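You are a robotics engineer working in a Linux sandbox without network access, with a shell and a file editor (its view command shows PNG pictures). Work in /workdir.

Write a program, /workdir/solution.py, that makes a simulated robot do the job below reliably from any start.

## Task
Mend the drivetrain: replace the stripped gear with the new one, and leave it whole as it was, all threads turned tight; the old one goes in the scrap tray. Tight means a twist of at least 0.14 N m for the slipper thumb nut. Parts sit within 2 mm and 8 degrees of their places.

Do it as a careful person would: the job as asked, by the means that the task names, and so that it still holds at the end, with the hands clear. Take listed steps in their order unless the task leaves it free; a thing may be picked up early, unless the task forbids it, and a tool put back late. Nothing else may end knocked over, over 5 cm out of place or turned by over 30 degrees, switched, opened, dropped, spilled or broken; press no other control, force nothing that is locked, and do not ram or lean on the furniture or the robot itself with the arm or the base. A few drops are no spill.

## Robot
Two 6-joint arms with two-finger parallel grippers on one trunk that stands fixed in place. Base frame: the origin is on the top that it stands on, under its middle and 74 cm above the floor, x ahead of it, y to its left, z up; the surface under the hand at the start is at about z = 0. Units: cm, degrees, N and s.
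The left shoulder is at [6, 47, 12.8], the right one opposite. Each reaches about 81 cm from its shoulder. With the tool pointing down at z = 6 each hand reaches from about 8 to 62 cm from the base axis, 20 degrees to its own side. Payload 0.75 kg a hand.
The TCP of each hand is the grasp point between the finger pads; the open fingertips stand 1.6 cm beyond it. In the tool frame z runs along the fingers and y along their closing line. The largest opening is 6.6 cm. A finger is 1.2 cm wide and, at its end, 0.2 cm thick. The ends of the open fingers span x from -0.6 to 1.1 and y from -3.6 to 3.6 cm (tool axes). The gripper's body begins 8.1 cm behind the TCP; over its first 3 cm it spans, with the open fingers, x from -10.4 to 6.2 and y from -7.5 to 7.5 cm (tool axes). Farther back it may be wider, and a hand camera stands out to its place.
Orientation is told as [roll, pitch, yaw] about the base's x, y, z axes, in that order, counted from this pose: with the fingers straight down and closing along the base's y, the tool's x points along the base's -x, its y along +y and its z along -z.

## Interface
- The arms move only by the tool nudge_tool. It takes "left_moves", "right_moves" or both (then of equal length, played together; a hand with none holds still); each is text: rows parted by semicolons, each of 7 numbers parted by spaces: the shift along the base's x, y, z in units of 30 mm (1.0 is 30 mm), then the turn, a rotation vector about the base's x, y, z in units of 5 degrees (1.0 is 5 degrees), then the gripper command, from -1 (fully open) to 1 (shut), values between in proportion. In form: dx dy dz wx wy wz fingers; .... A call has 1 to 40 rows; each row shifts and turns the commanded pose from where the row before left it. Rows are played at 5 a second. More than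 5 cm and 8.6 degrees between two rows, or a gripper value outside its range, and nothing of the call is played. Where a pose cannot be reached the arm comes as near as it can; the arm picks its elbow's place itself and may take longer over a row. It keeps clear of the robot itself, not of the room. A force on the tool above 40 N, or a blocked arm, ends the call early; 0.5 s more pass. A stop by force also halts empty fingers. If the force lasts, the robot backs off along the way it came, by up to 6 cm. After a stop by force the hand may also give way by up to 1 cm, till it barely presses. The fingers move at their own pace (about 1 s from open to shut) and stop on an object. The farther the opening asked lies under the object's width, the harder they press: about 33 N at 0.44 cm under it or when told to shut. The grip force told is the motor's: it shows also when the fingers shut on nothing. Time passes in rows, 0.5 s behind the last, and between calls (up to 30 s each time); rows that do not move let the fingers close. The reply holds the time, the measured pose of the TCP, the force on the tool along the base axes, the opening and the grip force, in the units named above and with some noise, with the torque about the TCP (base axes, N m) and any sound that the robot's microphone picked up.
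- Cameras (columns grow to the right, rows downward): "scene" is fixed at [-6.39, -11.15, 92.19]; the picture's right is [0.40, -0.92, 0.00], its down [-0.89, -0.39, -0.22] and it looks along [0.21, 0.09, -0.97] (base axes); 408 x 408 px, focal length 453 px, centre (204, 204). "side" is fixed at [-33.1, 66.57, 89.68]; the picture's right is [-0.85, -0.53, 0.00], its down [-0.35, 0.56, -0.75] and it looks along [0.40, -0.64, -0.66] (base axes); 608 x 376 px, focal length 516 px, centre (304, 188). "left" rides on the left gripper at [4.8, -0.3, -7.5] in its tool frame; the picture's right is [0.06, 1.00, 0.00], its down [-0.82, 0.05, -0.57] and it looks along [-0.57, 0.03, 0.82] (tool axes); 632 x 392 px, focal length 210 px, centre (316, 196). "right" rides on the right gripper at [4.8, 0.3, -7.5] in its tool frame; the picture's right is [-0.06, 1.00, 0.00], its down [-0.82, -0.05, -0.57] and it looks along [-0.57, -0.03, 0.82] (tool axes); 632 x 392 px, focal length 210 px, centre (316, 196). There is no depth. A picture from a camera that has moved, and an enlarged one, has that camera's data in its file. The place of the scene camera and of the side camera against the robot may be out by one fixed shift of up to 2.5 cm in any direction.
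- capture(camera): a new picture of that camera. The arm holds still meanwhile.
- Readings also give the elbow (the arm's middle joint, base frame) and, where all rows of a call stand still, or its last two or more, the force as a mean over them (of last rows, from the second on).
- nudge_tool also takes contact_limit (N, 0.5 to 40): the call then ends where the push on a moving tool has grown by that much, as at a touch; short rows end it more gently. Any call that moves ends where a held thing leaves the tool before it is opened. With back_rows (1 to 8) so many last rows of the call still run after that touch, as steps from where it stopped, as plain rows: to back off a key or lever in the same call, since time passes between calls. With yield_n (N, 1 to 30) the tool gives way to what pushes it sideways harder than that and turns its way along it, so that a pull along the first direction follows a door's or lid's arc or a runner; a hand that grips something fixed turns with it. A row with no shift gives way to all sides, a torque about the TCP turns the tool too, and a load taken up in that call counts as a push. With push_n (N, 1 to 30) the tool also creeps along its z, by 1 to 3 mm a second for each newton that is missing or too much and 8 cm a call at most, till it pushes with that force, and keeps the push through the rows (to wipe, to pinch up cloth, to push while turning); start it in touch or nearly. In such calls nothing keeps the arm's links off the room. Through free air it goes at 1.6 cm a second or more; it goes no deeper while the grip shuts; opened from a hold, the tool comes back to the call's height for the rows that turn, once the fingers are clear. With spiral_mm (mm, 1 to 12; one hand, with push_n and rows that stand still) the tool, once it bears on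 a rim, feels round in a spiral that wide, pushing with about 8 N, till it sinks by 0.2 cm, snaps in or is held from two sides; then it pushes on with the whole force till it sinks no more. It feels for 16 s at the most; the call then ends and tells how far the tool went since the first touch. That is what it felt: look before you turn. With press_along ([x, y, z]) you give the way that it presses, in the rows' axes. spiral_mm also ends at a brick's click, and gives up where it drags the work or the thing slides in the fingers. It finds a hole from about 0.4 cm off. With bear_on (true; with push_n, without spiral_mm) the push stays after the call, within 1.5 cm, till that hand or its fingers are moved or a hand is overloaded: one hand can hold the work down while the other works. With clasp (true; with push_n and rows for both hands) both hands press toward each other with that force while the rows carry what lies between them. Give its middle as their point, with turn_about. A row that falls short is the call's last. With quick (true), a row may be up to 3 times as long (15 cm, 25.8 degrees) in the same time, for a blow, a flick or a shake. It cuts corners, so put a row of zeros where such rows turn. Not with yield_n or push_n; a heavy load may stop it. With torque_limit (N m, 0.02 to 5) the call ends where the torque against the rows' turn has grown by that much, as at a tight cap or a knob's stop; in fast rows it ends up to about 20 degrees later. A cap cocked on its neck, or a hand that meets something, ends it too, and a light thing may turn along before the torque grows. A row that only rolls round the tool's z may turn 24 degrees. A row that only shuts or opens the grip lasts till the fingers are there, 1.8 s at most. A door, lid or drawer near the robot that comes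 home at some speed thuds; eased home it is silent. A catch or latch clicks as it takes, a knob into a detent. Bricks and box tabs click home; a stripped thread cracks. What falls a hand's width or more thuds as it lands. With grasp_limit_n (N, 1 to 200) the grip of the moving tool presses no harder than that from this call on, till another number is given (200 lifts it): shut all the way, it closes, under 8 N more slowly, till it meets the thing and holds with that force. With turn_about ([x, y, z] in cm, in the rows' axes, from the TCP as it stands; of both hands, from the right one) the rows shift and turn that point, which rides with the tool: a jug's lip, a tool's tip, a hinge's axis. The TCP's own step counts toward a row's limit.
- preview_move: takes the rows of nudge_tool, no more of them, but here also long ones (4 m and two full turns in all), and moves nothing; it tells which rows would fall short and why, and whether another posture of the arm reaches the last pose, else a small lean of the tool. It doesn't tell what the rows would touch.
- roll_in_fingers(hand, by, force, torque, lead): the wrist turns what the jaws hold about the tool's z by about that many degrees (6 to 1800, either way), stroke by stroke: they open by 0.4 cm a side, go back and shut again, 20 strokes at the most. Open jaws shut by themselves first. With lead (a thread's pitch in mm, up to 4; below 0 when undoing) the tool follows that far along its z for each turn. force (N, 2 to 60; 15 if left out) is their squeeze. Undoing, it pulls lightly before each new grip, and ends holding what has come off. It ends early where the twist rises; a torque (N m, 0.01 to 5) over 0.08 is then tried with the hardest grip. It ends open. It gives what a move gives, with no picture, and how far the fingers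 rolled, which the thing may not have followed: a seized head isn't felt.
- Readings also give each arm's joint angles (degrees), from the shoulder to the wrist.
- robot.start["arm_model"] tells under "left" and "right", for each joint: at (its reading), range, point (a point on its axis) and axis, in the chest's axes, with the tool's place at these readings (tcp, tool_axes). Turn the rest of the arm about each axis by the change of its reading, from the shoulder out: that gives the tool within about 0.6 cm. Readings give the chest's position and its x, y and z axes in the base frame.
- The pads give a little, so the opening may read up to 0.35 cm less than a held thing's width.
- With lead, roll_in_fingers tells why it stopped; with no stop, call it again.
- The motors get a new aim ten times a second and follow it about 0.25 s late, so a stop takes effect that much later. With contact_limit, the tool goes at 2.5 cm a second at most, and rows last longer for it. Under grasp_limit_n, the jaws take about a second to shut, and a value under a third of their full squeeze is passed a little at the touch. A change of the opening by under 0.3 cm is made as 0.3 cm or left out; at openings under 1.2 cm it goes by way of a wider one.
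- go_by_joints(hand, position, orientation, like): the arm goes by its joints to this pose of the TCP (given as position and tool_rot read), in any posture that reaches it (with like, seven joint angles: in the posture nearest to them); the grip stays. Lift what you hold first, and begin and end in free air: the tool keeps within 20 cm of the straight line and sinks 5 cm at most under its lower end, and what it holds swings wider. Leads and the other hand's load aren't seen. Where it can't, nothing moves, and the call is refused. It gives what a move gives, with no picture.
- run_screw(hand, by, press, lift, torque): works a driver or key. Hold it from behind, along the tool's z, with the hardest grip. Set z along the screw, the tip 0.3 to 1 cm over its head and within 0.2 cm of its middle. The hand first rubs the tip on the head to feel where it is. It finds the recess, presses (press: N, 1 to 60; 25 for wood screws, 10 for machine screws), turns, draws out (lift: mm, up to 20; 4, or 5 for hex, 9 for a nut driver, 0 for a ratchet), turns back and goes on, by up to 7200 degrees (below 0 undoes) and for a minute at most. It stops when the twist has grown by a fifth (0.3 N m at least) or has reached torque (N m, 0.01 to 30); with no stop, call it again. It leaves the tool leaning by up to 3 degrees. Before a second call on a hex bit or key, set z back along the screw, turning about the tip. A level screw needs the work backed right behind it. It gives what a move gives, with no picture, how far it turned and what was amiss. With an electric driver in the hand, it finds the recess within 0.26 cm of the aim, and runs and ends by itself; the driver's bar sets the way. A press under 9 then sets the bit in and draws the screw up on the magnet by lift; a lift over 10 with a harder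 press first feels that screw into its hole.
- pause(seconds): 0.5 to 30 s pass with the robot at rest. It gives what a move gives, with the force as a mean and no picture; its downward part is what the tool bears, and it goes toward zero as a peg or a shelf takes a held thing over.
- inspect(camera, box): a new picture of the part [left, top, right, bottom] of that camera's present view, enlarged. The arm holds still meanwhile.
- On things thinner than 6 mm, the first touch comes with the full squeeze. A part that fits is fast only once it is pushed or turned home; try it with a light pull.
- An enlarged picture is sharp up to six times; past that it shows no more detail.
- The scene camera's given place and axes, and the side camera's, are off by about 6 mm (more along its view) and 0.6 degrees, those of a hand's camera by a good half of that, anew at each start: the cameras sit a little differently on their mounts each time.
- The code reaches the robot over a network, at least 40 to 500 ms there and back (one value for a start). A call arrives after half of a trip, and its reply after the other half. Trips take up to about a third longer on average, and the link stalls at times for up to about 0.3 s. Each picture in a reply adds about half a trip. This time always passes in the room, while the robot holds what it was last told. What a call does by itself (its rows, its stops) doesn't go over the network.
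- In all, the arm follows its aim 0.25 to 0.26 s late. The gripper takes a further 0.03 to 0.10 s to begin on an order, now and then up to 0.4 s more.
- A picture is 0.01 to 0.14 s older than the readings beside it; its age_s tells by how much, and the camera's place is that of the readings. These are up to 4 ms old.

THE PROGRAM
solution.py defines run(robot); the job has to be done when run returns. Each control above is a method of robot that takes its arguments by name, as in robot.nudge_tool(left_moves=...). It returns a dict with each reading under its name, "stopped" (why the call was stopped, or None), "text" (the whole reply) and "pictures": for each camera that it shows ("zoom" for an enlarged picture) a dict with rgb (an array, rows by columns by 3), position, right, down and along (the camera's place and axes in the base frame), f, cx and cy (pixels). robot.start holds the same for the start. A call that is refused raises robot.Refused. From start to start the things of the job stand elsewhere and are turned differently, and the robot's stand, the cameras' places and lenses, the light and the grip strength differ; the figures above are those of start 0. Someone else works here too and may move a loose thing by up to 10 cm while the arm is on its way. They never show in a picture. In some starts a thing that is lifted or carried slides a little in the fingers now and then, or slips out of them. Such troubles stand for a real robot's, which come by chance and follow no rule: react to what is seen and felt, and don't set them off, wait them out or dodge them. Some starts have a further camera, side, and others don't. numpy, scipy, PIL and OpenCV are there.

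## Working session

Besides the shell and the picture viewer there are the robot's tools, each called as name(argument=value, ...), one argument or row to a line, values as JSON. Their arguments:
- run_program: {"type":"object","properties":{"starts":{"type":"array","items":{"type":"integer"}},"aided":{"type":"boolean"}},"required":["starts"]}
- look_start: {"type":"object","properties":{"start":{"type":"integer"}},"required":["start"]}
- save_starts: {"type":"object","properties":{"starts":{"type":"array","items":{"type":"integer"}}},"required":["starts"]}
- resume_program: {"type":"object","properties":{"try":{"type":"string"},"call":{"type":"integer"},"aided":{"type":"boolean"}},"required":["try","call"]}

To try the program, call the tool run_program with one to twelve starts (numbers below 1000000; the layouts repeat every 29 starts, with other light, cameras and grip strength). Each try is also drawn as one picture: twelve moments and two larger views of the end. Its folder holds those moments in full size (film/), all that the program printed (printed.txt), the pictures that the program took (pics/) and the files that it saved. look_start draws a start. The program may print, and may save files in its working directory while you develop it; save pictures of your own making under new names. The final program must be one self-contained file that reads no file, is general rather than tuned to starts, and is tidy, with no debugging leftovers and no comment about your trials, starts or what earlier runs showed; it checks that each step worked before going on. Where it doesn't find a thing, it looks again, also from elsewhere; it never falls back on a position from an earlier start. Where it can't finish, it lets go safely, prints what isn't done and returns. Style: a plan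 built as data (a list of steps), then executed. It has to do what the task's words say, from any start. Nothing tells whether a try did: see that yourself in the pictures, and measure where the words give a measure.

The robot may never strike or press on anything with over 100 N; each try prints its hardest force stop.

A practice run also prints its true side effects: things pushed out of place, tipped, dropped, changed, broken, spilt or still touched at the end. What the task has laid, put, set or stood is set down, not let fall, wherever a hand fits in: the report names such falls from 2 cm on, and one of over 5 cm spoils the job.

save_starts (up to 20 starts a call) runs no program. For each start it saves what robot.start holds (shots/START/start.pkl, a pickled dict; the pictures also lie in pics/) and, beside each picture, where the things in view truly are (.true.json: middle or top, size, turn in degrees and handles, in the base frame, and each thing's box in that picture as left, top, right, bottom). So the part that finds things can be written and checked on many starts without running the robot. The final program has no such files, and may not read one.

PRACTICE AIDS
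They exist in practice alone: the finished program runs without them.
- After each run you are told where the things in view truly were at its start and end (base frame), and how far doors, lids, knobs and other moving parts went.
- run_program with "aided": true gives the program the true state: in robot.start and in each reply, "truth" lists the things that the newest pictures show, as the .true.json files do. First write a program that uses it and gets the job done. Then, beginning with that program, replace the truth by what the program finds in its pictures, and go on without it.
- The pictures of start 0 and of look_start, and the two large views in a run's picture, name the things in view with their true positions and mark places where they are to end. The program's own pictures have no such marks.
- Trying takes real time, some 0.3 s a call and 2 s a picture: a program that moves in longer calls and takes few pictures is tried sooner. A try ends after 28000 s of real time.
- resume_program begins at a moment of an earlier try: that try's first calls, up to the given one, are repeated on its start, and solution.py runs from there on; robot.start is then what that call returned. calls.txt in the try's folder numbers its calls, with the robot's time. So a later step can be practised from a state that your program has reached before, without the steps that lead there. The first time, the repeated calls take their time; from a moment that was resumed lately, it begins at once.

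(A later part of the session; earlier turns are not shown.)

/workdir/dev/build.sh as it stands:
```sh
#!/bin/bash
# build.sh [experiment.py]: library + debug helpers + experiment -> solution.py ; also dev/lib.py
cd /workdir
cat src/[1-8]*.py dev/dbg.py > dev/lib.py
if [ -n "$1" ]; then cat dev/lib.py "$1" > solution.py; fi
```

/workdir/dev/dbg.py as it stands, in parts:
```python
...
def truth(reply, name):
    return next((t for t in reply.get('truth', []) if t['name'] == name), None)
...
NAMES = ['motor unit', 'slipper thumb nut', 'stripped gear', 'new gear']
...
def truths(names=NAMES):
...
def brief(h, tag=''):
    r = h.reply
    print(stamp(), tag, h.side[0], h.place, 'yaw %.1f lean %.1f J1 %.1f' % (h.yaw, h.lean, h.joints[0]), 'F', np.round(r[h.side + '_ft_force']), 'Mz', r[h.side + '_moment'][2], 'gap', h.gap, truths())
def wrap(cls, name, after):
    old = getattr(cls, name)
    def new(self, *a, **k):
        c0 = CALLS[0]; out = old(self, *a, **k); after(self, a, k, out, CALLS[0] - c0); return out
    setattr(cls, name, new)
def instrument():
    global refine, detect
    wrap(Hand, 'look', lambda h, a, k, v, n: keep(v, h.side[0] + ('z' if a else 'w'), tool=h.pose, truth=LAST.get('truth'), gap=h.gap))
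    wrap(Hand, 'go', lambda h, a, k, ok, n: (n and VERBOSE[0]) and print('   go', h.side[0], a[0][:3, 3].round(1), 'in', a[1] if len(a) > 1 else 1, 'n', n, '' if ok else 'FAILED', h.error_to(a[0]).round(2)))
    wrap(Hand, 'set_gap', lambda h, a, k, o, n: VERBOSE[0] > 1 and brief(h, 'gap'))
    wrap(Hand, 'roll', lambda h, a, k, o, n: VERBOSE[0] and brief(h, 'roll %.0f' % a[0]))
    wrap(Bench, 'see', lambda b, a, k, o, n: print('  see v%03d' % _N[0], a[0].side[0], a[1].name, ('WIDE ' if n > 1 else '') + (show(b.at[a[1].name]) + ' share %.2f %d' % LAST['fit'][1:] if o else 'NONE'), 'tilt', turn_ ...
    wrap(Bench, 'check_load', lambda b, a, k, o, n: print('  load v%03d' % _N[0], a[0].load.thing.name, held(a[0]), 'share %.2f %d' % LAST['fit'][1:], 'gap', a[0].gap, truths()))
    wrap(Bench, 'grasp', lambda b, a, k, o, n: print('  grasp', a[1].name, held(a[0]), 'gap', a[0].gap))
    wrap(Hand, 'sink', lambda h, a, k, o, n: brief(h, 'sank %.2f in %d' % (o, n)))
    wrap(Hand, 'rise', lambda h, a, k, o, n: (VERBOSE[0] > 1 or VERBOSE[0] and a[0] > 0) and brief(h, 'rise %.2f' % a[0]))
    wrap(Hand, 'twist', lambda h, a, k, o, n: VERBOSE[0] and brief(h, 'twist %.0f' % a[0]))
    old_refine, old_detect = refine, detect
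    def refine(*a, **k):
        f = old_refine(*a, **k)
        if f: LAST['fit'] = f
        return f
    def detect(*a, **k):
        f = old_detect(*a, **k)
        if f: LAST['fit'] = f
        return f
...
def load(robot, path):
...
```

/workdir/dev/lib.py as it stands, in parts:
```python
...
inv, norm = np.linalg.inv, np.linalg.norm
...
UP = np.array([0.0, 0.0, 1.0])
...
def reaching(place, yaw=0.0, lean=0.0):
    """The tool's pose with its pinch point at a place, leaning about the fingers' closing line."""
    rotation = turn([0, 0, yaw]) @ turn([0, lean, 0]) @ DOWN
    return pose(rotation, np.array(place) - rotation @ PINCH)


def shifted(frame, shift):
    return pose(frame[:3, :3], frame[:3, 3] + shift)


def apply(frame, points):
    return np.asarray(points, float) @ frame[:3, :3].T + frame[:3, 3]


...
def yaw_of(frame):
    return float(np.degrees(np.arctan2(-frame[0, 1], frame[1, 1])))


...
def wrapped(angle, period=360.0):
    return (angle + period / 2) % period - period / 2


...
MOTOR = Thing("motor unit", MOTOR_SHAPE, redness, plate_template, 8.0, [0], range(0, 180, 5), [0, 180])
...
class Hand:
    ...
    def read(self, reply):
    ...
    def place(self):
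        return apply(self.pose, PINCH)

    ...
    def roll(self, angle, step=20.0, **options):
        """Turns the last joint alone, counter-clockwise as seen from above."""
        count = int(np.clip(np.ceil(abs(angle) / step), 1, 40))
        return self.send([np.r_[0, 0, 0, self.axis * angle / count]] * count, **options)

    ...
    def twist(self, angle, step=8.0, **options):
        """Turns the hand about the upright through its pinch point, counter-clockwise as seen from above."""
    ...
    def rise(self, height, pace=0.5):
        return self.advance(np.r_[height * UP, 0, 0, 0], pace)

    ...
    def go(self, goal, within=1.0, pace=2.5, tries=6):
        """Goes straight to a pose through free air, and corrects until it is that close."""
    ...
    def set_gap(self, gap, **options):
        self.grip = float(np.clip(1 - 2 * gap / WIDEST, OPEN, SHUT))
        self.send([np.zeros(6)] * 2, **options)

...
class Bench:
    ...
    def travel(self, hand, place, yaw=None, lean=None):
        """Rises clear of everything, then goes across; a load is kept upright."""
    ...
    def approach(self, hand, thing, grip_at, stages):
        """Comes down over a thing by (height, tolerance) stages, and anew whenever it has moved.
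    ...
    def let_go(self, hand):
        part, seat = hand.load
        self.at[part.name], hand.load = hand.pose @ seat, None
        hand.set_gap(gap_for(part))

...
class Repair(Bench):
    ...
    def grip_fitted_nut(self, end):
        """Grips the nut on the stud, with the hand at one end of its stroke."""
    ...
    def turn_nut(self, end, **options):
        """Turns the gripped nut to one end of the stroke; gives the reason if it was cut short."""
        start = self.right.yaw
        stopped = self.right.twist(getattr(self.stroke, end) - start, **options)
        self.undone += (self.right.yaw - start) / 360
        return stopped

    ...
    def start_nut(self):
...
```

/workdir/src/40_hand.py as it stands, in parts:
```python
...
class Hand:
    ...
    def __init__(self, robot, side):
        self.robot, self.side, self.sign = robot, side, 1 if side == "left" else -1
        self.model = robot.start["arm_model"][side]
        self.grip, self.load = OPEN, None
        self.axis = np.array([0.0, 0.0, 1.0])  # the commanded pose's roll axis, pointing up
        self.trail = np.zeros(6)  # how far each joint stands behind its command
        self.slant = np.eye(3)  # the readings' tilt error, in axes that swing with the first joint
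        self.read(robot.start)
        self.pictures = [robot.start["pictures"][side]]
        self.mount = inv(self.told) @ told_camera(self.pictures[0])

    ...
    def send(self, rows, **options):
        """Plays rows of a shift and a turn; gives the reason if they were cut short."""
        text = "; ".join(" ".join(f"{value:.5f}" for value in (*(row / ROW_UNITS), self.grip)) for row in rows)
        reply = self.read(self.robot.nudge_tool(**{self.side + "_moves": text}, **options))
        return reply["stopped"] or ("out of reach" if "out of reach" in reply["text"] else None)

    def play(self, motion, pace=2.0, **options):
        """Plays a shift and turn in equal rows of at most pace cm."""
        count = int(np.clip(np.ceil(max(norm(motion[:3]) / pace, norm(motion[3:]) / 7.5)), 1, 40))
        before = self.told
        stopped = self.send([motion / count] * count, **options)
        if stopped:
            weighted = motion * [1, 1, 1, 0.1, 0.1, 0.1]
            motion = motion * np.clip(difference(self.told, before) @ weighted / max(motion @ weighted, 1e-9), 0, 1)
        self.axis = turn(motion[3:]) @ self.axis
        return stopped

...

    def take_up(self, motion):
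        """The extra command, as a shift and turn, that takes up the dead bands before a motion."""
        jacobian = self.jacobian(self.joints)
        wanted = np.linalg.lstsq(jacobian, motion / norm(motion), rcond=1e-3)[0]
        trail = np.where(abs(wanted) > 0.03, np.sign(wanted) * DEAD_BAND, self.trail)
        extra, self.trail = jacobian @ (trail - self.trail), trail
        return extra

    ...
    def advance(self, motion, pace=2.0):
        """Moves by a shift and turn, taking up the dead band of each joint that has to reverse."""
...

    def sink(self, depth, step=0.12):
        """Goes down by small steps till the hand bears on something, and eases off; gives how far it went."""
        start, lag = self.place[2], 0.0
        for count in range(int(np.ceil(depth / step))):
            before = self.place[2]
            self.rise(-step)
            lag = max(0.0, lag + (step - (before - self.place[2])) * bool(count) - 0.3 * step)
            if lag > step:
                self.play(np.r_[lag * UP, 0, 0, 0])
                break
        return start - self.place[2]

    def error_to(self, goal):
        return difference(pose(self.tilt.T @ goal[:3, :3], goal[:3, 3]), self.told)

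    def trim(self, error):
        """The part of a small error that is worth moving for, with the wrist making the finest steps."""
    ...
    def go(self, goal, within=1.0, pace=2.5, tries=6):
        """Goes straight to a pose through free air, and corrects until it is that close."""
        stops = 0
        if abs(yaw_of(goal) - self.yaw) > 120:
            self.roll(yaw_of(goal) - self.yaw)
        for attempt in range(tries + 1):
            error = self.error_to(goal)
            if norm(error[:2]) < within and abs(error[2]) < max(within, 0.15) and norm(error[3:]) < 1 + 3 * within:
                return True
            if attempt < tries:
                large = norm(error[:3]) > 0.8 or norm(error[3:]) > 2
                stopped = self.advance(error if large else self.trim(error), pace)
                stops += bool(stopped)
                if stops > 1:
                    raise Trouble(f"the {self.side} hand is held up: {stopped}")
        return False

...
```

View /workdir/dev/m.png

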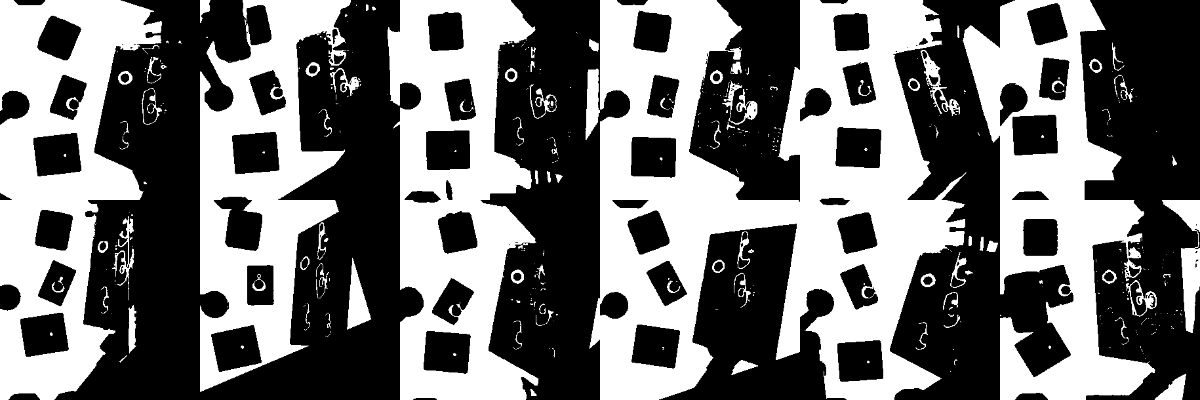

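```bash
cd /workdir && for s in 0 9; do awk '/===== start_nut/{f=1} f' runs/026_start$s/printed.txt | grep -E "twist -|!!" | cut -c1-170 | tail -n 21 | sed 's/ gap.*\(mot\|sli\)/ &/; s/J1 [0-9.]* //' ; done; grep -n "" runs/026_start9/calls.txt | tail -4 | cut -c1-400
```

```text
c324 t474 twist -121 r [18.741 -0.42  10.278] yaw -85.6 lean 20.0 F [ 6. 19. -0.] Mz 0.05  gap 1.98 sli[19.2, -0.8, 9.6] y120 t0
c330 t490 twist -120 r [18.759 -0.454 10.39 ] yaw -85.0 lean 19.9 F [ 5. 12.  2.] Mz 0.06  gap 2.08 sli[19.2, -0.8, 9.6] y-2 t0
c336 t503 twist -120 r [18.774 -0.454 10.44 ] yaw -85.1 lean 20.0 F [ 6. 14.  0.] Mz 0.06  gap 2.05 sli[19.2, -0.8, 9.6] y-118 t0
c343 t516 twist -120 r [18.77  -0.336 10.425] yaw -85.6 lean 20.3 F [ 5. 16.  1.] Mz 0.06  gap 1.98 sli[19.2, -0.8, 9.5] y120 t0
c348 t529 twist -120 r [18.759 -0.4   10.317] yaw -85.3 lean 19.6 F [ 7. 16.  0.] Mz 0.08  gap 2.11 sli[19.2, -0.8, 9.5] y-1 t0
c354 t545 twist -120 r [18.771 -0.312 10.38 ] yaw -85.3 lean 20.0 F [ 8. 17. -1.] Mz 0.03  gap 1.95 sli[19.2, -0.8, 9.5] y-109 t0
c360 t557 twist -120 r [18.786 -0.438 10.288] yaw -85.0 lean 20.0 F [ 5. 12.  1.] Mz 0.04  gap 2.08 sli[19.2, -0.8, 9.5] y131 t0
c367 t572 twist -120 r [18.776 -0.172 10.327] yaw -85.1 lean 19.9 F [ 7. 22. -2.] Mz 0.03  gap 1.98 sli[19.2, -0.8, 9.4] y26 t0
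c373 t584 twist -120 r [18.788 -0.41  10.188] yaw -85.0 lean 19.8 F [ 6. 15. -0.] Mz 0.06  gap 2.05 sli[19.2, -0.8, 9.4] y-97 t0
c379 t598 twist -120 r [18.775 -0.451 10.268] yaw -84.9 lean 19.7 F [ 5. 10.  0.] Mz 0.06  gap 2.11 sli[19.2, -0.8, 9.4] y146 t0
c385 t613 twist -120 r [18.743 -0.383 10.157] yaw -85.4 lean 19.9 F [ 6. 13.  0.] Mz 0.01  gap 1.95 sli[19.2, -0.8, 9.4] y28 t0
c391 t627 twist -120 r [18.776 -0.401 10.17 ] yaw -85.3 lean 20.2 F [ 6. 16.  1.] Mz 0.06  gap 2.08 sli[19.2, -0.8, 9.3] y-95 t0
c397 t641 twist -120 r [18.774 -0.413 10.047] yaw -84.9 lean 19.8 F [ 5. 15. -0.] Mz 0.04  gap 2.08 sli[19.2, -0.8, 9.3] y148 t0
c403 t656 twist -120 r [18.765 -0.375 10.099] yaw -85.5 lean 19.8 F [ 7. 16. -0.] Mz 0.04  gap 1.95 sli[19.2, -0.8, 9.3] y28 t0
c410 t671 twist -120 r [18.758 -0.335 10.049] yaw -84.9 lean 19.7 F [ 7. 17. -0.] Mz 0.07  gap 2.08 sli[19.2, -0.8, 9.3] y-94 t0
c416 t683 twist -120 r [18.785 -0.391 10.151] yaw -85.1 lean 20.3 F [ 6. 15.  0.] Mz 0.06  gap 2.08 sli[19.2, -0.8, 9.2] y149 t0
c423 t697 twist -120 r [18.754 -0.14   9.744] yaw -85.2 lean 20.7 F [ 8. 25. -4.] Mz 0.08  gap 1.95 sli[19.2, -0.8, 9.2] y30 t0
  !! c429 stopped in row 16 (right hand): the held thing left the tool; the commanded pose is now the measured one None []
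c429 t711 twist -120 r [18.112  0.304 10.749] yaw -74.0 lean 19.9 F [1. 2. 1.] Mz 0.09  gap 0.0 mot[19.6, -2.7, 4.5] y-67 t0 sli[19.0, -1.3, 9.2] y6 t0 new[19.0, -
c325 t460 twist -120 r [20.615 -6.583 10.898] yaw -80.4 lean 31.1 F [10. 12.  1.] Mz 0.04  gap 2.08 sli[20.4, -6.7, 9.6] y90 t0
c332 t473 twist -120 r [20.662 -6.357 10.657] yaw -80.2 lean 32.2 F [12. 18. -4.] Mz 0.09  gap 1.95 sli[20.4, -6.7, 9.6] y-12 t0
c338 t486 twist -120 r [20.669 -6.547 10.552] yaw -80.6 lean 31.9 F [10. 16. -4.] Mz 0.07  gap 2.08 sli[20.4, -6.7, 9.6] y-134 t0
c345 t500 twist -120 r [20.645 -6.256 10.622] yaw -80.8 lean 32.7 F [11. 19. -3.] Mz 0.09  gap 1.95 sli[20.4, -6.7, 9.6] y123 t0
c351 t512 twist -119 r [20.648 -6.589 10.561] yaw -80.5 lean 32.2 F [10. 14. -4.] Mz 0.07  gap 2.08 sli[20.4, -6.7, 9.5] y3 t0
c359 t528 twist -119 r [20.547 -6.321 10.599] yaw -80.4 lean 31.8 F [11. 20. -0.] Mz 0.04  gap 1.98 mot[19.6, -8.2, 4.5] y-119 t0 sli[20.4, -6.8, 9.5] y-102 t0 new
c365 t542 twist -120 r [20.622 -6.744 10.624] yaw -80.9 lean 31.9 F [10. 15. -2.] Mz 0.06  gap 2.08 sli[20.4, -6.8, 9.5] y136 t0
c371 t556 twist -120 r [20.613 -6.639 10.501] yaw -80.5 lean 32.0 F [10. 14. -4.] Mz 0.07  gap 2.08 sli[20.4, -6.8, 9.4] y19 t0
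c379 t572 twist -120 r [20.574 -6.559 10.53 ] yaw -80.8 lean 32.1 F [12. 18.  1.] Mz 0.08  gap 1.95 sli[20.4, -6.8, 9.4] y-101 t0
c385 t586 twist -120 r [20.672 -6.715 10.488] yaw -80.8 lean 32.1 F [11. 16. -4.] Mz 0.07  gap 2.08 sli[20.4, -6.8, 9.4] y135 t0
c391 t598 twist -120 r [20.62  -6.612 10.475] yaw -80.8 lean 32.3 F [11. 17. -6.] Mz 0.08  gap 2.11 sli[20.4, -6.8, 9.4] y15 t0
c397 t612 twist -120 r [20.635 -6.608 10.406] yaw -81.2 lean 32.0 F [10. 18. -6.] Mz 0.08  gap 1.95 sli[20.4, -6.8, 9.3] y-102 t0
c404 t628 twist -120 r [20.648 -6.713 10.383] yaw -80.9 lean 31.8 F [10. 11. -3.] Mz 0.08  gap 2.08 sli[20.4, -6.8, 9.3] y137 t0
c410 t642 twist -120 r [20.539 -6.532 10.304] yaw -80.8 lean 32.4 F [11. 20. -5.] Mz 0.07  gap 1.98 mot[19.6, -8.3, 4.5] y-119 t0 sli[20.3, -6.9, 9.3] y33 t0 new[2
c417 t658 twist -120 r [20.61  -6.767 10.238] yaw -80.4 lean 32.5 F [11. 15. -4.] Mz 0.07  gap 2.05 sli[20.3, -6.9, 9.3] y-91 t0
c423 t672 twist -120 r [20.599 -6.795 10.383] yaw -80.6 lean 32.2 F [11. 16. -2.] Mz 0.06  gap 2.11 sli[20.3, -6.9, 9.2] y147 t0
c430 t687 twist -120 r [20.544 -6.78   9.935] yaw -80.3 lean 32.4 F [12. 21. -1.] Mz 0.02  gap 1.98 mot[19.5, -8.5, 4.5] y-119 t0 sli[20.3, -7.1, 9.2] y32 t0 new[2
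c437 t702 twist -120 r [20.571 -6.938 10.306] yaw -79.5 lean 32.5 F [11. 16. -5.] Mz 0.3  gap 2.05 sli[20.3, -7.1, 9.2] y-46 t0 new[20.3, -7.1, 8.0] y-60 t0
  !! c443 stopped in row 15 (right hand): the held thing left the tool; the commanded pose is now the measured one None []
c443 t716 twist -120 r [19.688 -6.469 10.752] yaw -60.6 lean 31.7 F [-3. -3. -0.] Mz -0.1  gap 0.0 mot[19.5, -9.3, 4.5] y-120 t0 sli[20.3, -7.9, 9.2] y-47 t0 new[2
441:441 708.5 s nudge_tool
442:442 710.3 s nudge_tool
443:443 716.4 s nudge_tool
444:444 718.0 s nudge_tool
```

```bash
cd /workdir && cat >> dev/dbg.py <<'E'
def resume(robot, path, call):
    job = load(robot, path); CALLS[0] = call; LAST.update(robot.start)
    for h in (job.left, job.right): h.read(robot.start)
    return job
E
cat > dev/e.py <<'E'
def run(robot):
    instrument(); VERBOSE[0] = 0; NAMES[:] = NAMES[:2]
    s = 0 if robot.start['right_position'][1] > -3 else 9
    job = resume(robot, '/workdir/runs/026_start%d/start_nut.state' % s, 0); hand = job.right
    job.undone = 0.4; hand.load = None; last = []
    for stroke in range(3):
        job.grip_fitted_nut('last')
        for k in range(12):
            st = hand.twist(-10)
            M = np.array(hand.reply['right_moment']); y = truth(LAST, 'slipper thumb nut') and truth(LAST, 'slipper thumb nut')['yaw']
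            print('yaw %.0f' % hand.yaw, hand.place.round(2), 'M', M, 't6 %.2f' % -(M @ hand.told[:3, 2]), 'F', np.round(hand.reply['right_ft_force']), hand.gap, y, truths(NAMES[:1]))
            last.append(y)
            if st or len(last) > 5 and abs(wrapped(last[-1] - last[-5])) < 4: print('.' * 1500); return
        job.let_go(hand)
    print('.' * 1500)
E
dev/build.sh dev/e.py; sed -n '415,418p' runs/026_start0/calls.txt; sed -n '422,425p' runs/026_start9/calls.txt
```

```text
415 679.2 s nudge_tool
416 683.0 s nudge_tool
417 684.3 s nudge_tool
418 688.3 s nudge_tool
422 666.3 s nudge_tool
423 671.9 s nudge_tool
424 673.1 s nudge_tool
425 677.3 s nudge_tool
```

resume_program(
  try="runs/026_start0",
  call=417,
  aided=true,
)

```text
start 0: the program ran to its end; ended at 723 s after 27 calls; force stops 0; side effects: sp nut is still touched; picture: runs/027_start0/film.png
truly, at the start (base frame, cm): motor unit middle [19.8, -2.2, 4.5], turned -69.0 degrees; new gear middle [18.2, 19.0, 1.9], turned -96.0 degrees; slipper thumb nut middle [19.3, -0.7, 9.2], turned -69.0 degrees; stripped gear middle [19.3, -0.7, 8.0], turned -69.0 degrees; scrap top [16.3, -24.1, 0.4], turned -67.0 degrees; leaflet middle [43.0, 0.1, 13.3], turned -78.0 degrees; spares board middle [15.7, 19.2, 1.0], turned -96.0 degrees; scrap tray middle [16.3, -24.1, 1.4], turned -67.0 degrees; orange phase lead middle [40.4, -45.9, 1.0]; orange bullet plug middle [49.6, -43.7, 1.3], turned -90.0 degrees; second lead board middle [42.8, -45.9, 0.4], turned -90.0 degrees; orange bullet plug middle [49.6, -48.1, 1.3], turned -90.0 degrees; blue phase lead middle [40.4, 41.7, 1.0]; blue bullet plug middle [49.5, 39.5, 1.3], turned -90.0 degrees; blue bullet plug middle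 [49.5, 43.9, 1.3], turned -90.0 degrees; first lead board middle [42.8, 46.2, 0.4], turned -90.0 degrees
truly, at the end (base frame, cm): motor unit middle [19.8, -2.3, 4.5], turned -69.0 degrees; new gear middle [19.2, -0.8, 8.0], turned -69.0 degrees; slipper thumb nut middle [19.2, -0.8, 9.2], turned 10.0 degrees; stripped gear middle [15.9, -24.2, 0.9], turned -19.0 degrees; scrap top [16.3, -24.1, 0.4], turned -67.0 degrees; spares board middle [15.7, 19.3, 1.0], turned -96.0 degrees; leaflet middle [43.0, 0.1, 13.3], turned -78.0 degrees; scrap tray middle [16.3, -24.1, 1.4], turned -67.0 degrees; blue phase lead middle [40.4, 41.7, 1.0]; first lead board middle [42.8, 46.2, 0.4], turned -90.0 degrees; yellow phase lead middle [40.3, 50.7, 1.0]; blue bullet plug middle [49.5, 39.5, 1.3], turned -90.0 degrees; blue bullet plug middle [49.5, 43.9, 1.3], turned -90.0 degrees
.37 10.12] M [-0.12  0.21  0.12] t6 0.02 F [ 7. 14.  2.] 1.98 60.0 
yaw -65 [18.85 -0.36 10.11] M [-0.2   0.34  0.05] t6 -0.10 F [ 7. 15.  0.] 1.98 49.0 
yaw -75 [18.81 -0.42 10.07] M [-0.13  0.31  0.07] t6 -0.05 F [ 6. 14.  0.] 1.98 39.0 
yaw -85 [18.77 -0.44 10.06] M [-0.25  0.39  0.09] t6 -0.06 F [ 6. 14.  1.] 1.98 29.0 
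  see v002 r motor unit [18.56 -0.36  0.17] lean [ 0. -0.] yaw -69.1 share 0.99 147 tilt [-2.9 -2.3]
  grasp nut [ 0.01  0.01 -1.17] lean [-0.  0.] yaw -104.3 gap 2.11
yaw 26 [18.58 -0.32  9.93] M [-0.33 -0.07  0.2 ] t6 0.07 F [ 8. 22.  3.] 2.11 20.0 
yaw 16 [18.6  -0.31  9.98] M [-0.22 -0.05  0.26] t6 0.16 F [ 9. 20.  2.] 2.11 11.0 
yaw 6 [18.5  -0.31 10.01] M [-0.19  0.    0.17] t6 0.09 F [ 8. 18.  2.] 2.11 11.0 
yaw -4 [18.36 -0.24 10.07] M [-0.2   0.    0.13] t6 0.05 F [ 6. 16.  1.] 1.98 11.0 
yaw -14 [18.28 -0.18 10.09] M [-0.21  0.    0.24] t6 0.15 F [ 6. 18.  2.] 1.98 10.0 
yaw -23 [18.25 -0.11 10.1 ] M [-0.25  0.03  0.31] t6 0.20 F [ 6. 19.  0.] 1.98 10.0 
............................................................................................................................................................................................................................................................................................................................................................................................................................................................................................................................................................................................................................................................................................................................................................................................................................................................................................................................................................................................................................................................................................................................................................................................................................................................................................................................................................................................................................................................................................................................................................
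```

resume_program(
  try="runs/026_start9",
  call=424,
  aided=true,
)

```text
start 9: the program ran to its end; ended at 733 s after 43 calls; force stops 0; side effects: sp nut is still touched; picture: runs/028_start9/film.png
truly, at the start (base frame, cm): motor unit middle [19.6, -8.1, 4.5], turned -119.0 degrees; new gear middle [18.0, 16.2, 1.9], turned -82.0 degrees; slipper thumb nut middle [20.4, -6.7, 9.2], turned -119.0 degrees; stripped gear middle [20.4, -6.7, 8.0], turned -119.0 degrees; scrap top [12.7, -27.0, 0.4], turned -111.0 degrees; leaflet middle [42.1, -4.7, 13.3], turned -81.0 degrees; orange bullet plug middle [49.5, -48.7, 1.3], turned -90.0 degrees; orange phase lead middle [40.3, -50.9, 1.0]; second lead board middle [42.8, -50.9, 0.4], turned -90.0 degrees; orange bullet plug middle [49.5, -53.1, 1.3], turned -90.0 degrees; spares board middle [15.5, 15.9, 1.0], turned -82.0 degrees; scrap tray middle [12.7, -27.0, 1.4], turned -111.0 degrees; blue phase lead middle [40.4, 36.7, 1.0]; blue bullet plug middle [49.5, 34.5, 1.3], turned -90.0 degrees
truly, at the end (base frame, cm): motor unit middle [19.6, -8.4, 4.5], turned -119.0 degrees; new gear middle [20.4, -7.0, 8.0], turned -60.0 degrees; slipper thumb nut middle [20.3, -7.0, 9.2], turned -46.0 degrees; stripped gear middle [12.0, -27.9, 0.9], turned -161.0 degrees; scrap top [12.2, -27.7, 0.4], turned -111.0 degrees; leaflet middle [42.1, -4.7, 13.3], turned -81.0 degrees; scrap tray middle [12.2, -27.7, 1.4], turned -111.0 degrees; spares board middle [15.5, 15.9, 1.0], turned -82.0 degrees; blue phase lead middle [40.4, 36.7, 1.0]; yellow phase lead middle [40.3, 45.7, 1.0]; first lead board middle [42.8, 41.2, 0.4], turned -90.0 degrees; blue bullet plug middle [49.5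, 34.5, 1.3], turned -90.0 degrees; blue bullet plug middle [49.5, 38.9, 1.3], turned -90.0 degrees; yellow bullet plug middle [49.5, 43.5, 1.3], turned -90.0 degrees; yellow bullet plug middle [49.5, 47.9, 1.3], turned -90.0 degrees
6 0.22 F [10. 13. -0.] 2.11 -34.0 
yaw -39 [20.37 -6.46 10.34] M [-0.12  0.02  0.31] t6 0.19 F [10. 15. -2.] 2.11 -35.0 
yaw -50 [20.52 -6.6  10.32] M [-0.09  0.06  0.17] t6 0.08 F [10. 14. -2.] 2.05 -35.0 
yaw -60 [20.56 -6.6  10.29] M [0.04 0.21 0.23] t6 0.10 F [10. 14. -2.] 1.98 -35.0 
yaw -69 [20.57 -6.63 10.26] M [-0.05  0.25  0.34] t6 0.14 F [10. 14. -4.] 1.98 -42.0 
yaw -79 [20.59 -6.65 10.2 ] M [-0.04  0.26  0.34] t6 0.13 F [12. 18. -6.] 2.01 -46.0 mot[19.6, -8.4, 4.5] y-119 t0
  see v003 r motor unit [19.95 -6.77  0.37] lean [-0.  0.] yaw -120.0 share 1.00 173 tilt [-3.4 -3.2]
  grasp nut [ 0.15  0.05 -1.06] lean [ 0. -0.] yaw -160.3 gap 2.11
yaw 31 [19.74 -6.88 10.01] M [-0.18  0.15  0.08] t6 0.01 F [ 8. 14. -0.] 2.01 -46.0 
yaw 21 [19.75 -6.8  10.12] M [-0.23  0.01  0.31] t6 0.13 F [10. 16.  1.] 1.98 -46.0 
yaw 12 [19.66 -6.77 10.19] M [-0.25 -0.01  0.35] t6 0.15 F [ 9. 15.  2.] 1.98 -46.0 
yaw 2 [19.51 -6.62 10.23] M [-0.22  0.07  0.22] t6 0.05 F [ 8. 15.  1.] 1.98 -46.0 
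............................................................................................................................................................................................................................................................................................................................................................................................................................................................................................................................................................................................................................................................................................................................................................................................................................................................................................................................................................................................................................................................................................................................................................................................................................................................................................................................................................................................................................................................................................................................................................
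```

```bash
cd /workdir && ls -d runs/02[78]*; for d in runs/027* runs/028*; do grep -v '^\.\.\.' $d/printed.txt | cut -c1-150; done
```

```text
runs/027_start0
runs/028_start9
  see v001 r motor unit [18.55 -0.38  0.17] lean [0. 0.] yaw -69.0 share 0.99 148 tilt [-2.9 -2.2]
  grasp nut [-0.05 -0.01 -1.16] lean [0. 0.] yaw -104.5 gap 1.98
yaw 26 [18.63 -0.33  9.92] M [-0.19  0.07  0.14] t6 0.07 F [ 8. 20.  2.] 1.98 139.0 mot[19.8, -2.3, 4.5] y-69 t0
yaw 15 [18.69 -0.32  9.96] M [-0.31  0.02  0.11] t6 -0.01 F [ 7. 18.  0.] 1.98 129.0 
yaw 6 [18.72 -0.31 10.01] M [-0.2   0.04  0.12] t6 0.04 F [ 8. 21.  2.] 1.98 120.0 
yaw -4 [18.75 -0.28 10.03] M [-0.21 -0.05  0.12] t6 0.04 F [ 9. 18.  2.] 1.98 110.0 
yaw -15 [18.77 -0.27 10.05] M [-0.25 -0.02  0.14] t6 0.05 F [ 8. 19.  2.] 1.98 99.0 
yaw -25 [18.81 -0.28 10.08] M [-0.27  0.02  0.15] t6 0.05 F [ 8. 18.  2.] 1.98 89.0 
yaw -35 [18.83 -0.3  10.1 ] M [-0.25  0.17  0.1 ] t6 -0.02 F [ 8. 18.  1.] 1.98 79.0 
yaw -45 [18.84 -0.35 10.12] M [-0.29  0.19  0.13] t6 -0.00 F [ 8. 17.  1.] 1.98 69.0 
yaw -55 [18.84 -0.37 10.12] M [-0.12  0.21  0.12] t6 0.02 F [ 7. 14.  2.] 1.98 60.0 
yaw -65 [18.85 -0.36 10.11] M [-0.2   0.34  0.05] t6 -0.10 F [ 7. 15.  0.] 1.98 49.0 
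yaw -75 [18.81 -0.42 10.07] M [-0.13  0.31  0.07] t6 -0.05 F [ 6. 14.  0.] 1.98 39.0 
yaw -85 [18.77 -0.44 10.06] M [-0.25  0.39  0.09] t6 -0.06 F [ 6. 14.  1.] 1.98 29.0 
  see v002 r motor unit [18.56 -0.36  0.17] lean [ 0. -0.] yaw -69.1 share 0.99 147 tilt [-2.9 -2.3]
  grasp nut [ 0.01  0.01 -1.17] lean [-0.  0.] yaw -104.3 gap 2.11
yaw 26 [18.58 -0.32  9.93] M [-0.33 -0.07  0.2 ] t6 0.07 F [ 8. 22.  3.] 2.11 20.0 
yaw 16 [18.6  -0.31  9.98] M [-0.22 -0.05  0.26] t6 0.16 F [ 9. 20.  2.] 2.11 11.0 
yaw 6 [18.5  -0.31 10.01] M [-0.19  0.    0.17] t6 0.09 F [ 8. 18.  2.] 2.11 11.0 
yaw -4 [18.36 -0.24 10.07] M [-0.2   0.    0.13] t6 0.05 F [ 6. 16.  1.] 1.98 11.0 
yaw -14 [18.28 -0.18 10.09] M [-0.21  0.    0.24] t6 0.15 F [ 6. 18.  2.] 1.98 10.0 
yaw -23 [18.25 -0.11 10.1 ] M [-0.25  0.03  0.31] t6 0.20 F [ 6. 19.  0.] 1.98 10.0 
  see v001 r motor unit [19.9  -6.72  0.32] lean [0. 0.] yaw -119.5 share 1.00 169 tilt [-3.5 -3.2]
  grasp nut [-0.05  0.05 -1.23] lean [-0. -0.] yaw -159.4 gap 1.98
yaw 30 [20.   -6.67 10.19] M [-0.3   0.01  0.17] t6 -0.01 F [ 9. 19.  1.] 1.98 141.0 mot[19.6, -8.3, 4.5] y-119 t0
yaw 20 [20.04 -6.61 10.24] M [-0.31  0.05  0.17] t6 -0.02 F [10. 19.  1.] 1.98 131.0 
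yaw 10 [20.09 -6.56 10.33] M [-0.29  0.02  0.16] t6 -0.03 F [10. 17.  2.] 1.98 121.0 
yaw -0 [20.15 -6.54 10.38] M [-0.17 -0.01  0.22] t6 0.09 F [10. 17.  2.] 1.98 112.0 mot[19.5, -8.3, 4.5] y-119 t0
yaw -10 [20.22 -6.51 10.39] M [-0.22 -0.03  0.18] t6 0.03 F [11. 17.  1.] 1.98 102.0 
yaw -20 [20.33 -6.51 10.44] M [-0.19 -0.07  0.13] t6 0.02 F [11. 17.  1.] 1.98 92.0 
yaw -30 [20.42 -6.5  10.46] M [-0.04 -0.02  0.18] t6 0.13 F [11. 17.  1.] 1.98 83.0 
yaw -40 [20.48 -6.54 10.46] M [0.03 0.01 0.21] t6 0.18 F [10. 15. -1.] 1.98 73.0 
yaw -50 [20.55 -6.58 10.46] M [ 0.07 -0.03  0.14] t6 0.15 F [11. 17. -0.] 1.98 63.0 
yaw -60 [20.6  -6.65 10.44] M [ 0.   -0.02  0.24] t6 0.21 F [10. 15.  0.] 1.98 53.0 
yaw -70 [20.61 -6.69 10.39] M [-0.16  0.12  0.12] t6 0.00 F [10. 14. -0.] 1.98 43.0 
yaw -81 [20.62 -6.78 10.36] M [-0.15  0.18  0.06] t6 -0.07 F [10. 14. -2.] 1.98 33.0 
  see v002 r motor unit [19.94 -6.74  0.34] lean [-0.  0.] yaw -119.5 share 1.00 167 tilt [-3.5 -3.2]
  grasp nut [-0.1   0.   -1.07] lean [-0.  0.] yaw -159.7 gap 2.08
yaw 31 [20.05 -6.63 10.01] M [-0.19  0.04  0.18] t6 0.07 F [10. 17.  0.] 2.08 24.0 
yaw 21 [20.11 -6.59 10.09] M [-0.22  0.02  0.18] t6 0.04 F [10. 16.  1.] 2.08 13.0 
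yaw 10 [20.16 -6.56 10.18] M [-0.3   0.    0.17] t6 -0.03 F [10. 17.  2.] 2.08 3.0 
yaw 0 [20.23 -6.55 10.23] M [-0.29  0.06  0.18] t6 -0.02 F [10. 15.  2.] 2.08 -7.0 
yaw -9 [20.31 -6.54 10.27] M [-0.13  0.03  0.23] t6 0.11 F [11. 15. -0.] 2.08 -16.0 
yaw -19 [20.39 -6.53 10.29] M [-0.17  0.02  0.26] t6 0.12 F [12. 15. -1.] 2.08 -26.0 
yaw -29 [20.46 -6.53 10.31] M [-0.19  0.    0.38] t6 0.22 F [10. 13. -0.] 2.11 -34.0 
yaw -39 [20.37 -6.46 10.34] M [-0.12  0.02  0.31] t6 0.19 F [10. 15. -2.] 2.11 -35.0 
yaw -50 [20.52 -6.6  10.32] M [-0.09  0.06  0.17] t6 0.08 F [10. 14. -2.] 2.05 -35.0 
yaw -60 [20.56 -6.6  10.29] M [0.04 0.21 0.23] t6 0.10 F [10. 14. -2.] 1.98 -35.0 
yaw -69 [20.57 -6.63 10.26] M [-0.05  0.25  0.34] t6 0.14 F [10. 14. -4.] 1.98 -42.0 
yaw -79 [20.59 -6.65 10.2 ] M [-0.04  0.26  0.34] t6 0.13 F [12. 18. -6.] 2.01 -46.0 mot[19.6, -8.4, 4.5] y-119 t0
  see v003 r motor unit [19.95 -6.77  0.37] lean [-0.  0.] yaw -120.0 share 1.00 173 tilt [-3.4 -3.2]
  grasp nut [ 0.15  0.05 -1.06] lean [ 0. -0.] yaw -160.3 gap 2.11
yaw 31 [19.74 -6.88 10.01] M [-0.18  0.15  0.08] t6 0.01 F [ 8. 14. -0.] 2.01 -46.0 
yaw 21 [19.75 -6.8  10.12] M [-0.23  0.01  0.31] t6 0.13 F [10. 16.  1.] 1.98 -46.0 
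yaw 12 [19.66 -6.77 10.19] M [-0.25 -0.01  0.35] t6 0.15 F [ 9. 15.  2.] 1.98 -46.0 
yaw 2 [19.51 -6.62 10.23] M [-0.22  0.07  0.22] t6 0.05 F [ 8. 15.  1.] 1.98 -46.0 
```

```bash
cd /workdir && cat > dev/e.py <<'E'
def run(robot):
    instrument(); VERBOSE[0] = 0; NAMES[:] = NAMES[:2]
    global SQUEEZE
    SQUEEZE = 200
    s = 0 if robot.start['right_position'][1] > -3 else 9
    job = resume(robot, '/workdir/runs/026_start%d/start_nut.state' % s, 0); hand = job.right
    job.undone = 0.4; hand.load = None; last = []
    job.grip_fitted_nut('last'); job.turn_nut('first'); job.let_go(hand)
    hand.rise(2.0)
    job.approach(hand, MOTOR, lambda m: (80, 0), [(11.2, 0.15)])
    hand.go(reaching(apply(job.motor, 9.3 * UP), 80, 0), 0.1); hand.set_gap(0, grasp_limit_n=200)
    print('grip', hand.reply['right_grasp_force'])
    for k in range(36):
        st = hand.roll(-4)
        M = np.array(hand.reply['right_moment']); y = truth(LAST, 'slipper thumb nut') and truth(LAST, 'slipper thumb nut')['yaw']
        print('%.0f %.2f %.2f %s %s |' % (hand.yaw, -(M @ hand.told[:3, 2]), hand.gap, y, truths(NAMES[:1])), end=' ')
        if st: break
    print('\n' + '.' * 1500)
E
dev/build.sh dev/e.py
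```

```text
(no output)
```

resume_program(
  try="runs/026_start9",
  call=424,
  aided=true,
)

```text
start 9: the program crashed; ended at 688 s after 10 calls; force stops 0; side effects: none; picture: runs/029_start9/film.png
truly, at the start (base frame, cm): motor unit middle [19.6, -8.1, 4.5], turned -119.0 degrees; new gear middle [18.0, 16.2, 1.9], turned -82.0 degrees; slipper thumb nut middle [20.4, -6.7, 9.2], turned -119.0 degrees; stripped gear middle [20.4, -6.7, 8.0], turned -119.0 degrees; scrap top [12.7, -27.0, 0.4], turned -111.0 degrees; leaflet middle [42.1, -4.7, 13.3], turned -81.0 degrees; orange bullet plug middle [49.5, -48.7, 1.3], turned -90.0 degrees; orange phase lead middle [40.3, -50.9, 1.0]; second lead board middle [42.8, -50.9, 0.4], turned -90.0 degrees; orange bullet plug middle [49.5, -53.1, 1.3], turned -90.0 degrees; spares board middle [15.5, 15.9, 1.0], turned -82.0 degrees; scrap tray middle [12.7, -27.0, 1.4], turned -111.0 degrees; blue phase lead middle [40.4, 36.7, 1.0]; blue bullet plug middle [49.5, 34.5, 1.3], turned -90.0 degrees
truly, at the end (base frame, cm): motor unit middle [19.5, -8.4, 4.5], turned -119.0 degrees; new gear middle [20.3, -6.9, 8.0], turned -60.0 degrees; slipper thumb nut middle [20.3, -7.0, 9.2], turned 33.0 degrees; stripped gear middle [12.0, -27.9, 0.9], turned -161.0 degrees; scrap top [12.2, -27.7, 0.4], turned -111.0 degrees; leaflet middle [42.1, -4.7, 13.3], turned -81.0 degrees; scrap tray middle [12.2, -27.7, 1.4], turned -111.0 degrees; spares board middle [15.5, 15.9, 1.0], turned -82.0 degrees; blue phase lead middle [40.4, 36.7, 1.0]; yellow phase lead middle [40.3, 45.7, 1.0]; first lead board middle [42.8, 41.2, 0.4], turned -90.0 degrees; blue bullet plug middle [49.5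, 34.5, 1.3], turned -90.0 degrees; blue bullet plug middle [49.5, 38.9, 1.3], turned -90.0 degrees; yellow bullet plug middle [49.5, 43.5, 1.3], turned -90.0 degrees; yellow bullet plug middle [49.5, 47.9, 1.3], turned -90.0 degrees
  see v001 r motor unit [19.91 -6.72  0.34] lean [0. 0.] yaw -119.5 share 1.00 168 tilt [-3.5 -3.2]
  grasp nut [ 0.04  0.02 -0.98] lean [0. 0.] yaw -159.5 gap 1.98
Traceback (most recent call last):
  File "solution.py", line 1112, in run
    job.approach(hand, MOTOR, lambda m: (80, 0), [(11.2, 0.15)])
    ~~~~~~~~~~~~^^^^^^^^^^^^^^^^^^^^^^^^^^^^^^^^^^^^^^^^^^^^^^^^
  File "solution.py", line 737, in approach
    self.travel(hand, [*self.at[thing.name][:2, 3], TRAVEL], *grip)
    ~~~~~~~~~~~^^^^^^^^^^^^^^^^^^^^^^^^^^^^^^^^^^^^^^^^^^^^^^^^^^^^
  File "solution.py", line 704, in travel
    hand.go(reaching(place, yaw, lean), 1.0)
    ~~~~~~~^^^^^^^^^^^^^^^^^^^^^^^^^^^^^^^^^
  File "solution.py", line 1048, in new
    c0 = CALLS[0]; out = old(self, *a, **k); after(self, a, k, out, CALLS[0] - c0); return out
                         ~~~^^^^^^^^^^^^^^^
  File "solution.py", line 614, in go
    self.roll(yaw_of(goal) - self.yaw)
    ~~~~~~~~~^^^^^^^^^^^^^^^^^^^^^^^^^
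  File "solution.py", line 1048, in new
    c0 = CALLS[0]; out = old(self, *a, **k); after(self, a, k, out, CALLS[0] - c0); return out
                         ~~~^^^^^^^^^^^^^^^
  File "solution.py", line 543, in roll
    return self.send([np.r_[0, 0, 0, self.axis * angle / count]] * count, **options)
           ~~~~~~~~~^^^^^^^^^^^^^^^^^^^^^^^^^^^^^^^^^^^^^^^^^^^^^^^^^^^^^^^^^^^^^^^^
  File "solution.py", line 526, in send
    reply = self.read(self.robot.nudge_tool(**{self.side + "_moves": text}, **options))
                      ~~~~~~~~~~~~~~~~~~~~~^^^^^^^^^^^^^^^^^^^^^^^^^^^^^^^^^^^^^^^^^^^
  File "solution.py", line 1036, in call
    r = getattr(self._r, name)(**k); CALLS[0] += 1; LAST.update(r)
Refused: row 1 steps farther than a row can; nothing moved
```

```bash
cd /workdir && grep -v '^\.\.\.' runs/029*/printed.txt | tail -5
```

```text
           ~~~~~~~~~~~~^^
Refused: row 1 steps farther than a row can; nothing moved
```

```bash
cd /workdir && python3 - <<'E'
p='src/40_hand.py'; s=open(p).read()
a=s.index('    def play(self'); b=s.index('    def take_up(')
s=s[:a]+'''    def play(self, motion, pace=2.0):
        """Plays a shift and turn in equal rows of at most pace cm."""
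        count = int(np.clip(np.ceil(max(norm(motion[:3]) / pace, norm(motion[3:]) / 7.5)), 1, 40))
        return self.send([motion / count] * count)

'''+s[b:]
s=s.replace("""        self.axis = np.array([0.0, 0.0, 1.0])  # the commanded pose's roll axis, pointing up
""","")
s=s.replace("""        if abs(yaw_of(goal) - self.yaw) > 120:
            self.roll(yaw_of(goal) - self.yaw)
""","")
a=s.index('    def sink(self'); b=s.index('    def error_to(')
s=s[:a]+'''    def sink(self, line, depth, step=0.15):
        """Goes down the upright through a pose by small steps, till the hand bears on something.

        It eases off then, and gives how far it went.
        """
        start, lag = self.told[2, 3], 0.0
        for count in range(int(1.5 * depth / step)):
            before = self.told[2, 3]
            motion = self.trim(self.error_to(shifted(line, (before - step - line[2, 3]) * UP)))
            self.advance(motion)
            lag = max(0.0, lag + (self.told[2, 3] - before - motion[2]) * bool(count) - 0.25 * step)
            if lag > step or start - self.told[2, 3] > depth:
                break
        self.play(np.r_[lag * UP, 0, 0, 0])
        return start - self.told[2, 3]

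'''+s[b:]
open(p,'w').write(s)
p='dev/dbg.py'; s=open(p).read()
s=s.replace("""    wrap(Hand, 'roll', lambda h, a, k, o, n: VERBOSE[0] and brief(h, 'roll %.0f' % a[0]))
""","")
s=s.replace("""(VERBOSE[0] > 1 or VERBOSE[0] and a[0] > 0) and brief(h, 'rise %.2f' % a[0]))""","""VERBOSE[0] and brief(h, 'rise %.2f' % a[0]))
    wrap(Hand, 'advance', lambda h, a, k, o, n: VERBOSE[0] > 1 and sys._getframe(2).f_code.co_name == 'sink' and brief(h, 'step %.2f' % a[0][2]))""")
open(p,'w').write(s)
p='dev/e.py'; s=open(p).read()
s=s.replace("    job.approach(hand, MOTOR, lambda m: (80, 0)","    job.travel(hand, [*hand.place[:2], 13], 0, 0)\n    job.approach(hand, MOTOR, lambda m: (80, 0)").replace("hand.roll(-4)","hand.send([np.r_[0, 0, 0, 4 * hand.told[:3, 2]]])")
open(p,'w').write(s)
E
dev/build.sh dev/e.py
```

```text
(no output)
```

resume_program(
  try="runs/026_start9",
  call=424,
  aided=true,
)

```text
start 9: the program ran to its end; ended at 733 s after 58 calls; force stops 0; side effects: sp nut is still touched; picture: runs/030_start9/film.png
truly, at the start (base frame, cm): motor unit middle [19.6, -8.1, 4.5], turned -119.0 degrees; new gear middle [18.0, 16.2, 1.9], turned -82.0 degrees; slipper thumb nut middle [20.4, -6.7, 9.2], turned -119.0 degrees; stripped gear middle [20.4, -6.7, 8.0], turned -119.0 degrees; scrap top [12.7, -27.0, 0.4], turned -111.0 degrees; leaflet middle [42.1, -4.7, 13.3], turned -81.0 degrees; orange bullet plug middle [49.5, -48.7, 1.3], turned -90.0 degrees; orange phase lead middle [40.3, -50.9, 1.0]; second lead board middle [42.8, -50.9, 0.4], turned -90.0 degrees; orange bullet plug middle [49.5, -53.1, 1.3], turned -90.0 degrees; spares board middle [15.5, 15.9, 1.0], turned -82.0 degrees; scrap tray middle [12.7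, -27.0, 1.4], turned -111.0 degrees; blue phase lead middle [40.4, 36.7, 1.0]; blue bullet plug middle [49.5, 34.5, 1.3], turned -90.0 degrees
truly, at the end (base frame, cm): motor unit middle [19.6, -8.4, 4.5], turned -119.0 degrees; new gear middle [20.3, -6.9, 8.0], turned -60.0 degrees; slipper thumb nut middle [20.3, -7.0, 9.2], turned -59.0 degrees; stripped gear middle [12.0, -27.9, 0.9], turned -161.0 degrees; scrap top [12.2, -27.7, 0.4], turned -111.0 degrees; leaflet middle [42.1, -4.7, 13.3], turned -81.0 degrees; scrap tray middle [12.2, -27.7, 1.4], turned -111.0 degrees; spares board middle [15.5, 15.9, 1.0], turned -82.0 degrees; blue phase lead middle [40.4, 36.7, 1.0]; yellow phase lead middle [40.3, 45.7, 1.0]; first lead board middle [42.8, 41.2, 0.4], turned -90.0 degrees; blue bullet plug middle [49.5, 34.5, 1.3], turned -90.0 degrees; blue bullet plug middle [49.5, 38.9, 1.3], turned -90.0 degrees; yellow bullet plug middle [49.5, 43.5, 1.3], turned -90.0 degrees; yellow bullet plug middle [49.5, 47.9, 1.3], turned -90.0 degrees
 -2.9]
  see v003 r motor unit [19.86 -6.82  0.19] lean [ 0. -0.] yaw -119.3 share 0.98 167 tilt [-2.5 -2.9]
grip 33.4
77 0.02 2.08 29.0 mot[19.5, -8.3, 4.5] y-119 t0 | 73 0.06 2.08 25.0  | 69 0.04 2.08 21.0  | 65 0.05 2.08 17.0 mot[19.6, -8.3, 4.5] y-119 t0 | 61 0.05 2.08 13.0  | 57 0.03 2.08 9.0  | 53 0.03 2.08 5.0  | 49 0.10 2.08 1.0  | 45 -0.02 2.08 -3.0  | 41 0.04 2.08 -7.0  | 37 0.10 2.08 -11.0  | 33 0.10 2.08 -15.0  | 29 0.07 2.08 -19.0  | 25 0.13 2.08 -23.0  | 21 0.10 2.08 -27.0  | 18 0.13 2.08 -30.0  | 13 0.17 2.08 -34.0  | 10 0.21 2.08 -38.0  | 6 0.22 2.08 -41.0  | 2 0.24 2.08 -43.0  | -2 0.20 2.08 -43.0  | -7 0.08 2.08 -43.0  | -11 0.03 2.05 -43.0  | -15 0.01 2.01 -43.0  | -19 0.11 1.95 -43.0  | -22 0.29 1.95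 -44.0  | -26 0.34 1.95 -47.0  | -29 0.35 1.95 -50.0  | -33 0.41 1.95 -53.0  | -36 0.43 1.95 -55.0  | -40 0.47 1.95 -57.0  | -44 0.44 2.01 -58.0  | -49 0.41 2.05 -58.0  | -53 0.35 2.05 -58.0  | -57 0.38 2.08 -58.0  | -62 0.17 2.01 -59.0 mot[19.6, -8.4, 4.5] y-119 t0 | 
............................................................................................................................................................................................................................................................................................................................................................................................................................................................................................................................................................................................................................................................................................................................................................................................................................................................................................................................................................................................................................................................................................................................................................................................................................................................................................................................................................................................................................................................................................................................................................
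```

```bash
cd /workdir && grep -v '^\.\.\.' runs/030*/printed.txt | tail -5
```

```text
  grasp nut [-0.05  0.03 -1.23] lean [-0. -0.] yaw -159.3 gap 1.95
  see v002 r motor unit [19.88 -6.85  0.25] lean [-0.  0.] yaw -119.1 share 0.99 183 tilt [-2.6 -2.9]
  see v003 r motor unit [19.86 -6.82  0.19] lean [ 0. -0.] yaw -119.3 share 0.98 167 tilt [-2.5 -2.9]
grip 33.4
77 0.02 2.08 29.0 mot[19.5, -8.3, 4.5] y-119 t0 | 73 0.06 2.08 25.0  | 69 0.04 2.08 21.0  | 65 0.05 2.08 17.0 mot[19.6, -8.3, 4.5] y-119 t0 | 61 0.05 2.08 13.0  | 57 0.03 2.08 9.0  | 53 0.03 2.08 5.0  | 49 0.10 2.08 1.0  | 45 -0.02 2.08 -3.0  | 41 0.04 2.08 -7.0  | 37 0.10 2.08 -11.0  | 33 0.10 2.08 -15.0  | 29 0.07 2.08 -19.0  | 25 0.13 2.08 -23.0  | 21 0.10 2.08 -27.0  | 18 0.13 2.08 -30.0  | 13 0.17 2.08 -34.0  | 10 0.21 2.08 -38.0  | 6 0.22 2.08 -41.0  | 2 0.24 2.08 -43.0  | -2 0.20 2.08 -43.0  | -7 0.08 2.08 -43.0  | -11 0.03 2.05 -43.0  | -15 0.01 2.01 -43.0  | -19 0.11 1.95 -43.0  | -22 0.29 1.95 -44.0  | -26 0.34 1.95 -47.0  | -29 0.35 1.95 -50.0  | -33 0.41 1.95 -53.0  | -36 0.43 1.95 -55.0  | -40 0.47 1.95 -57.0  | -44 0.44 2.01 -58.0  | -49 0.41 2.05 -58.0  | -53 0.35 2.05 -58.0  | -57 0.38 2.08 -58.0  | -62 0.17 2.01 -59.0 mot[19.6, -8.4, 4.5] y-119 t0 | 
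```

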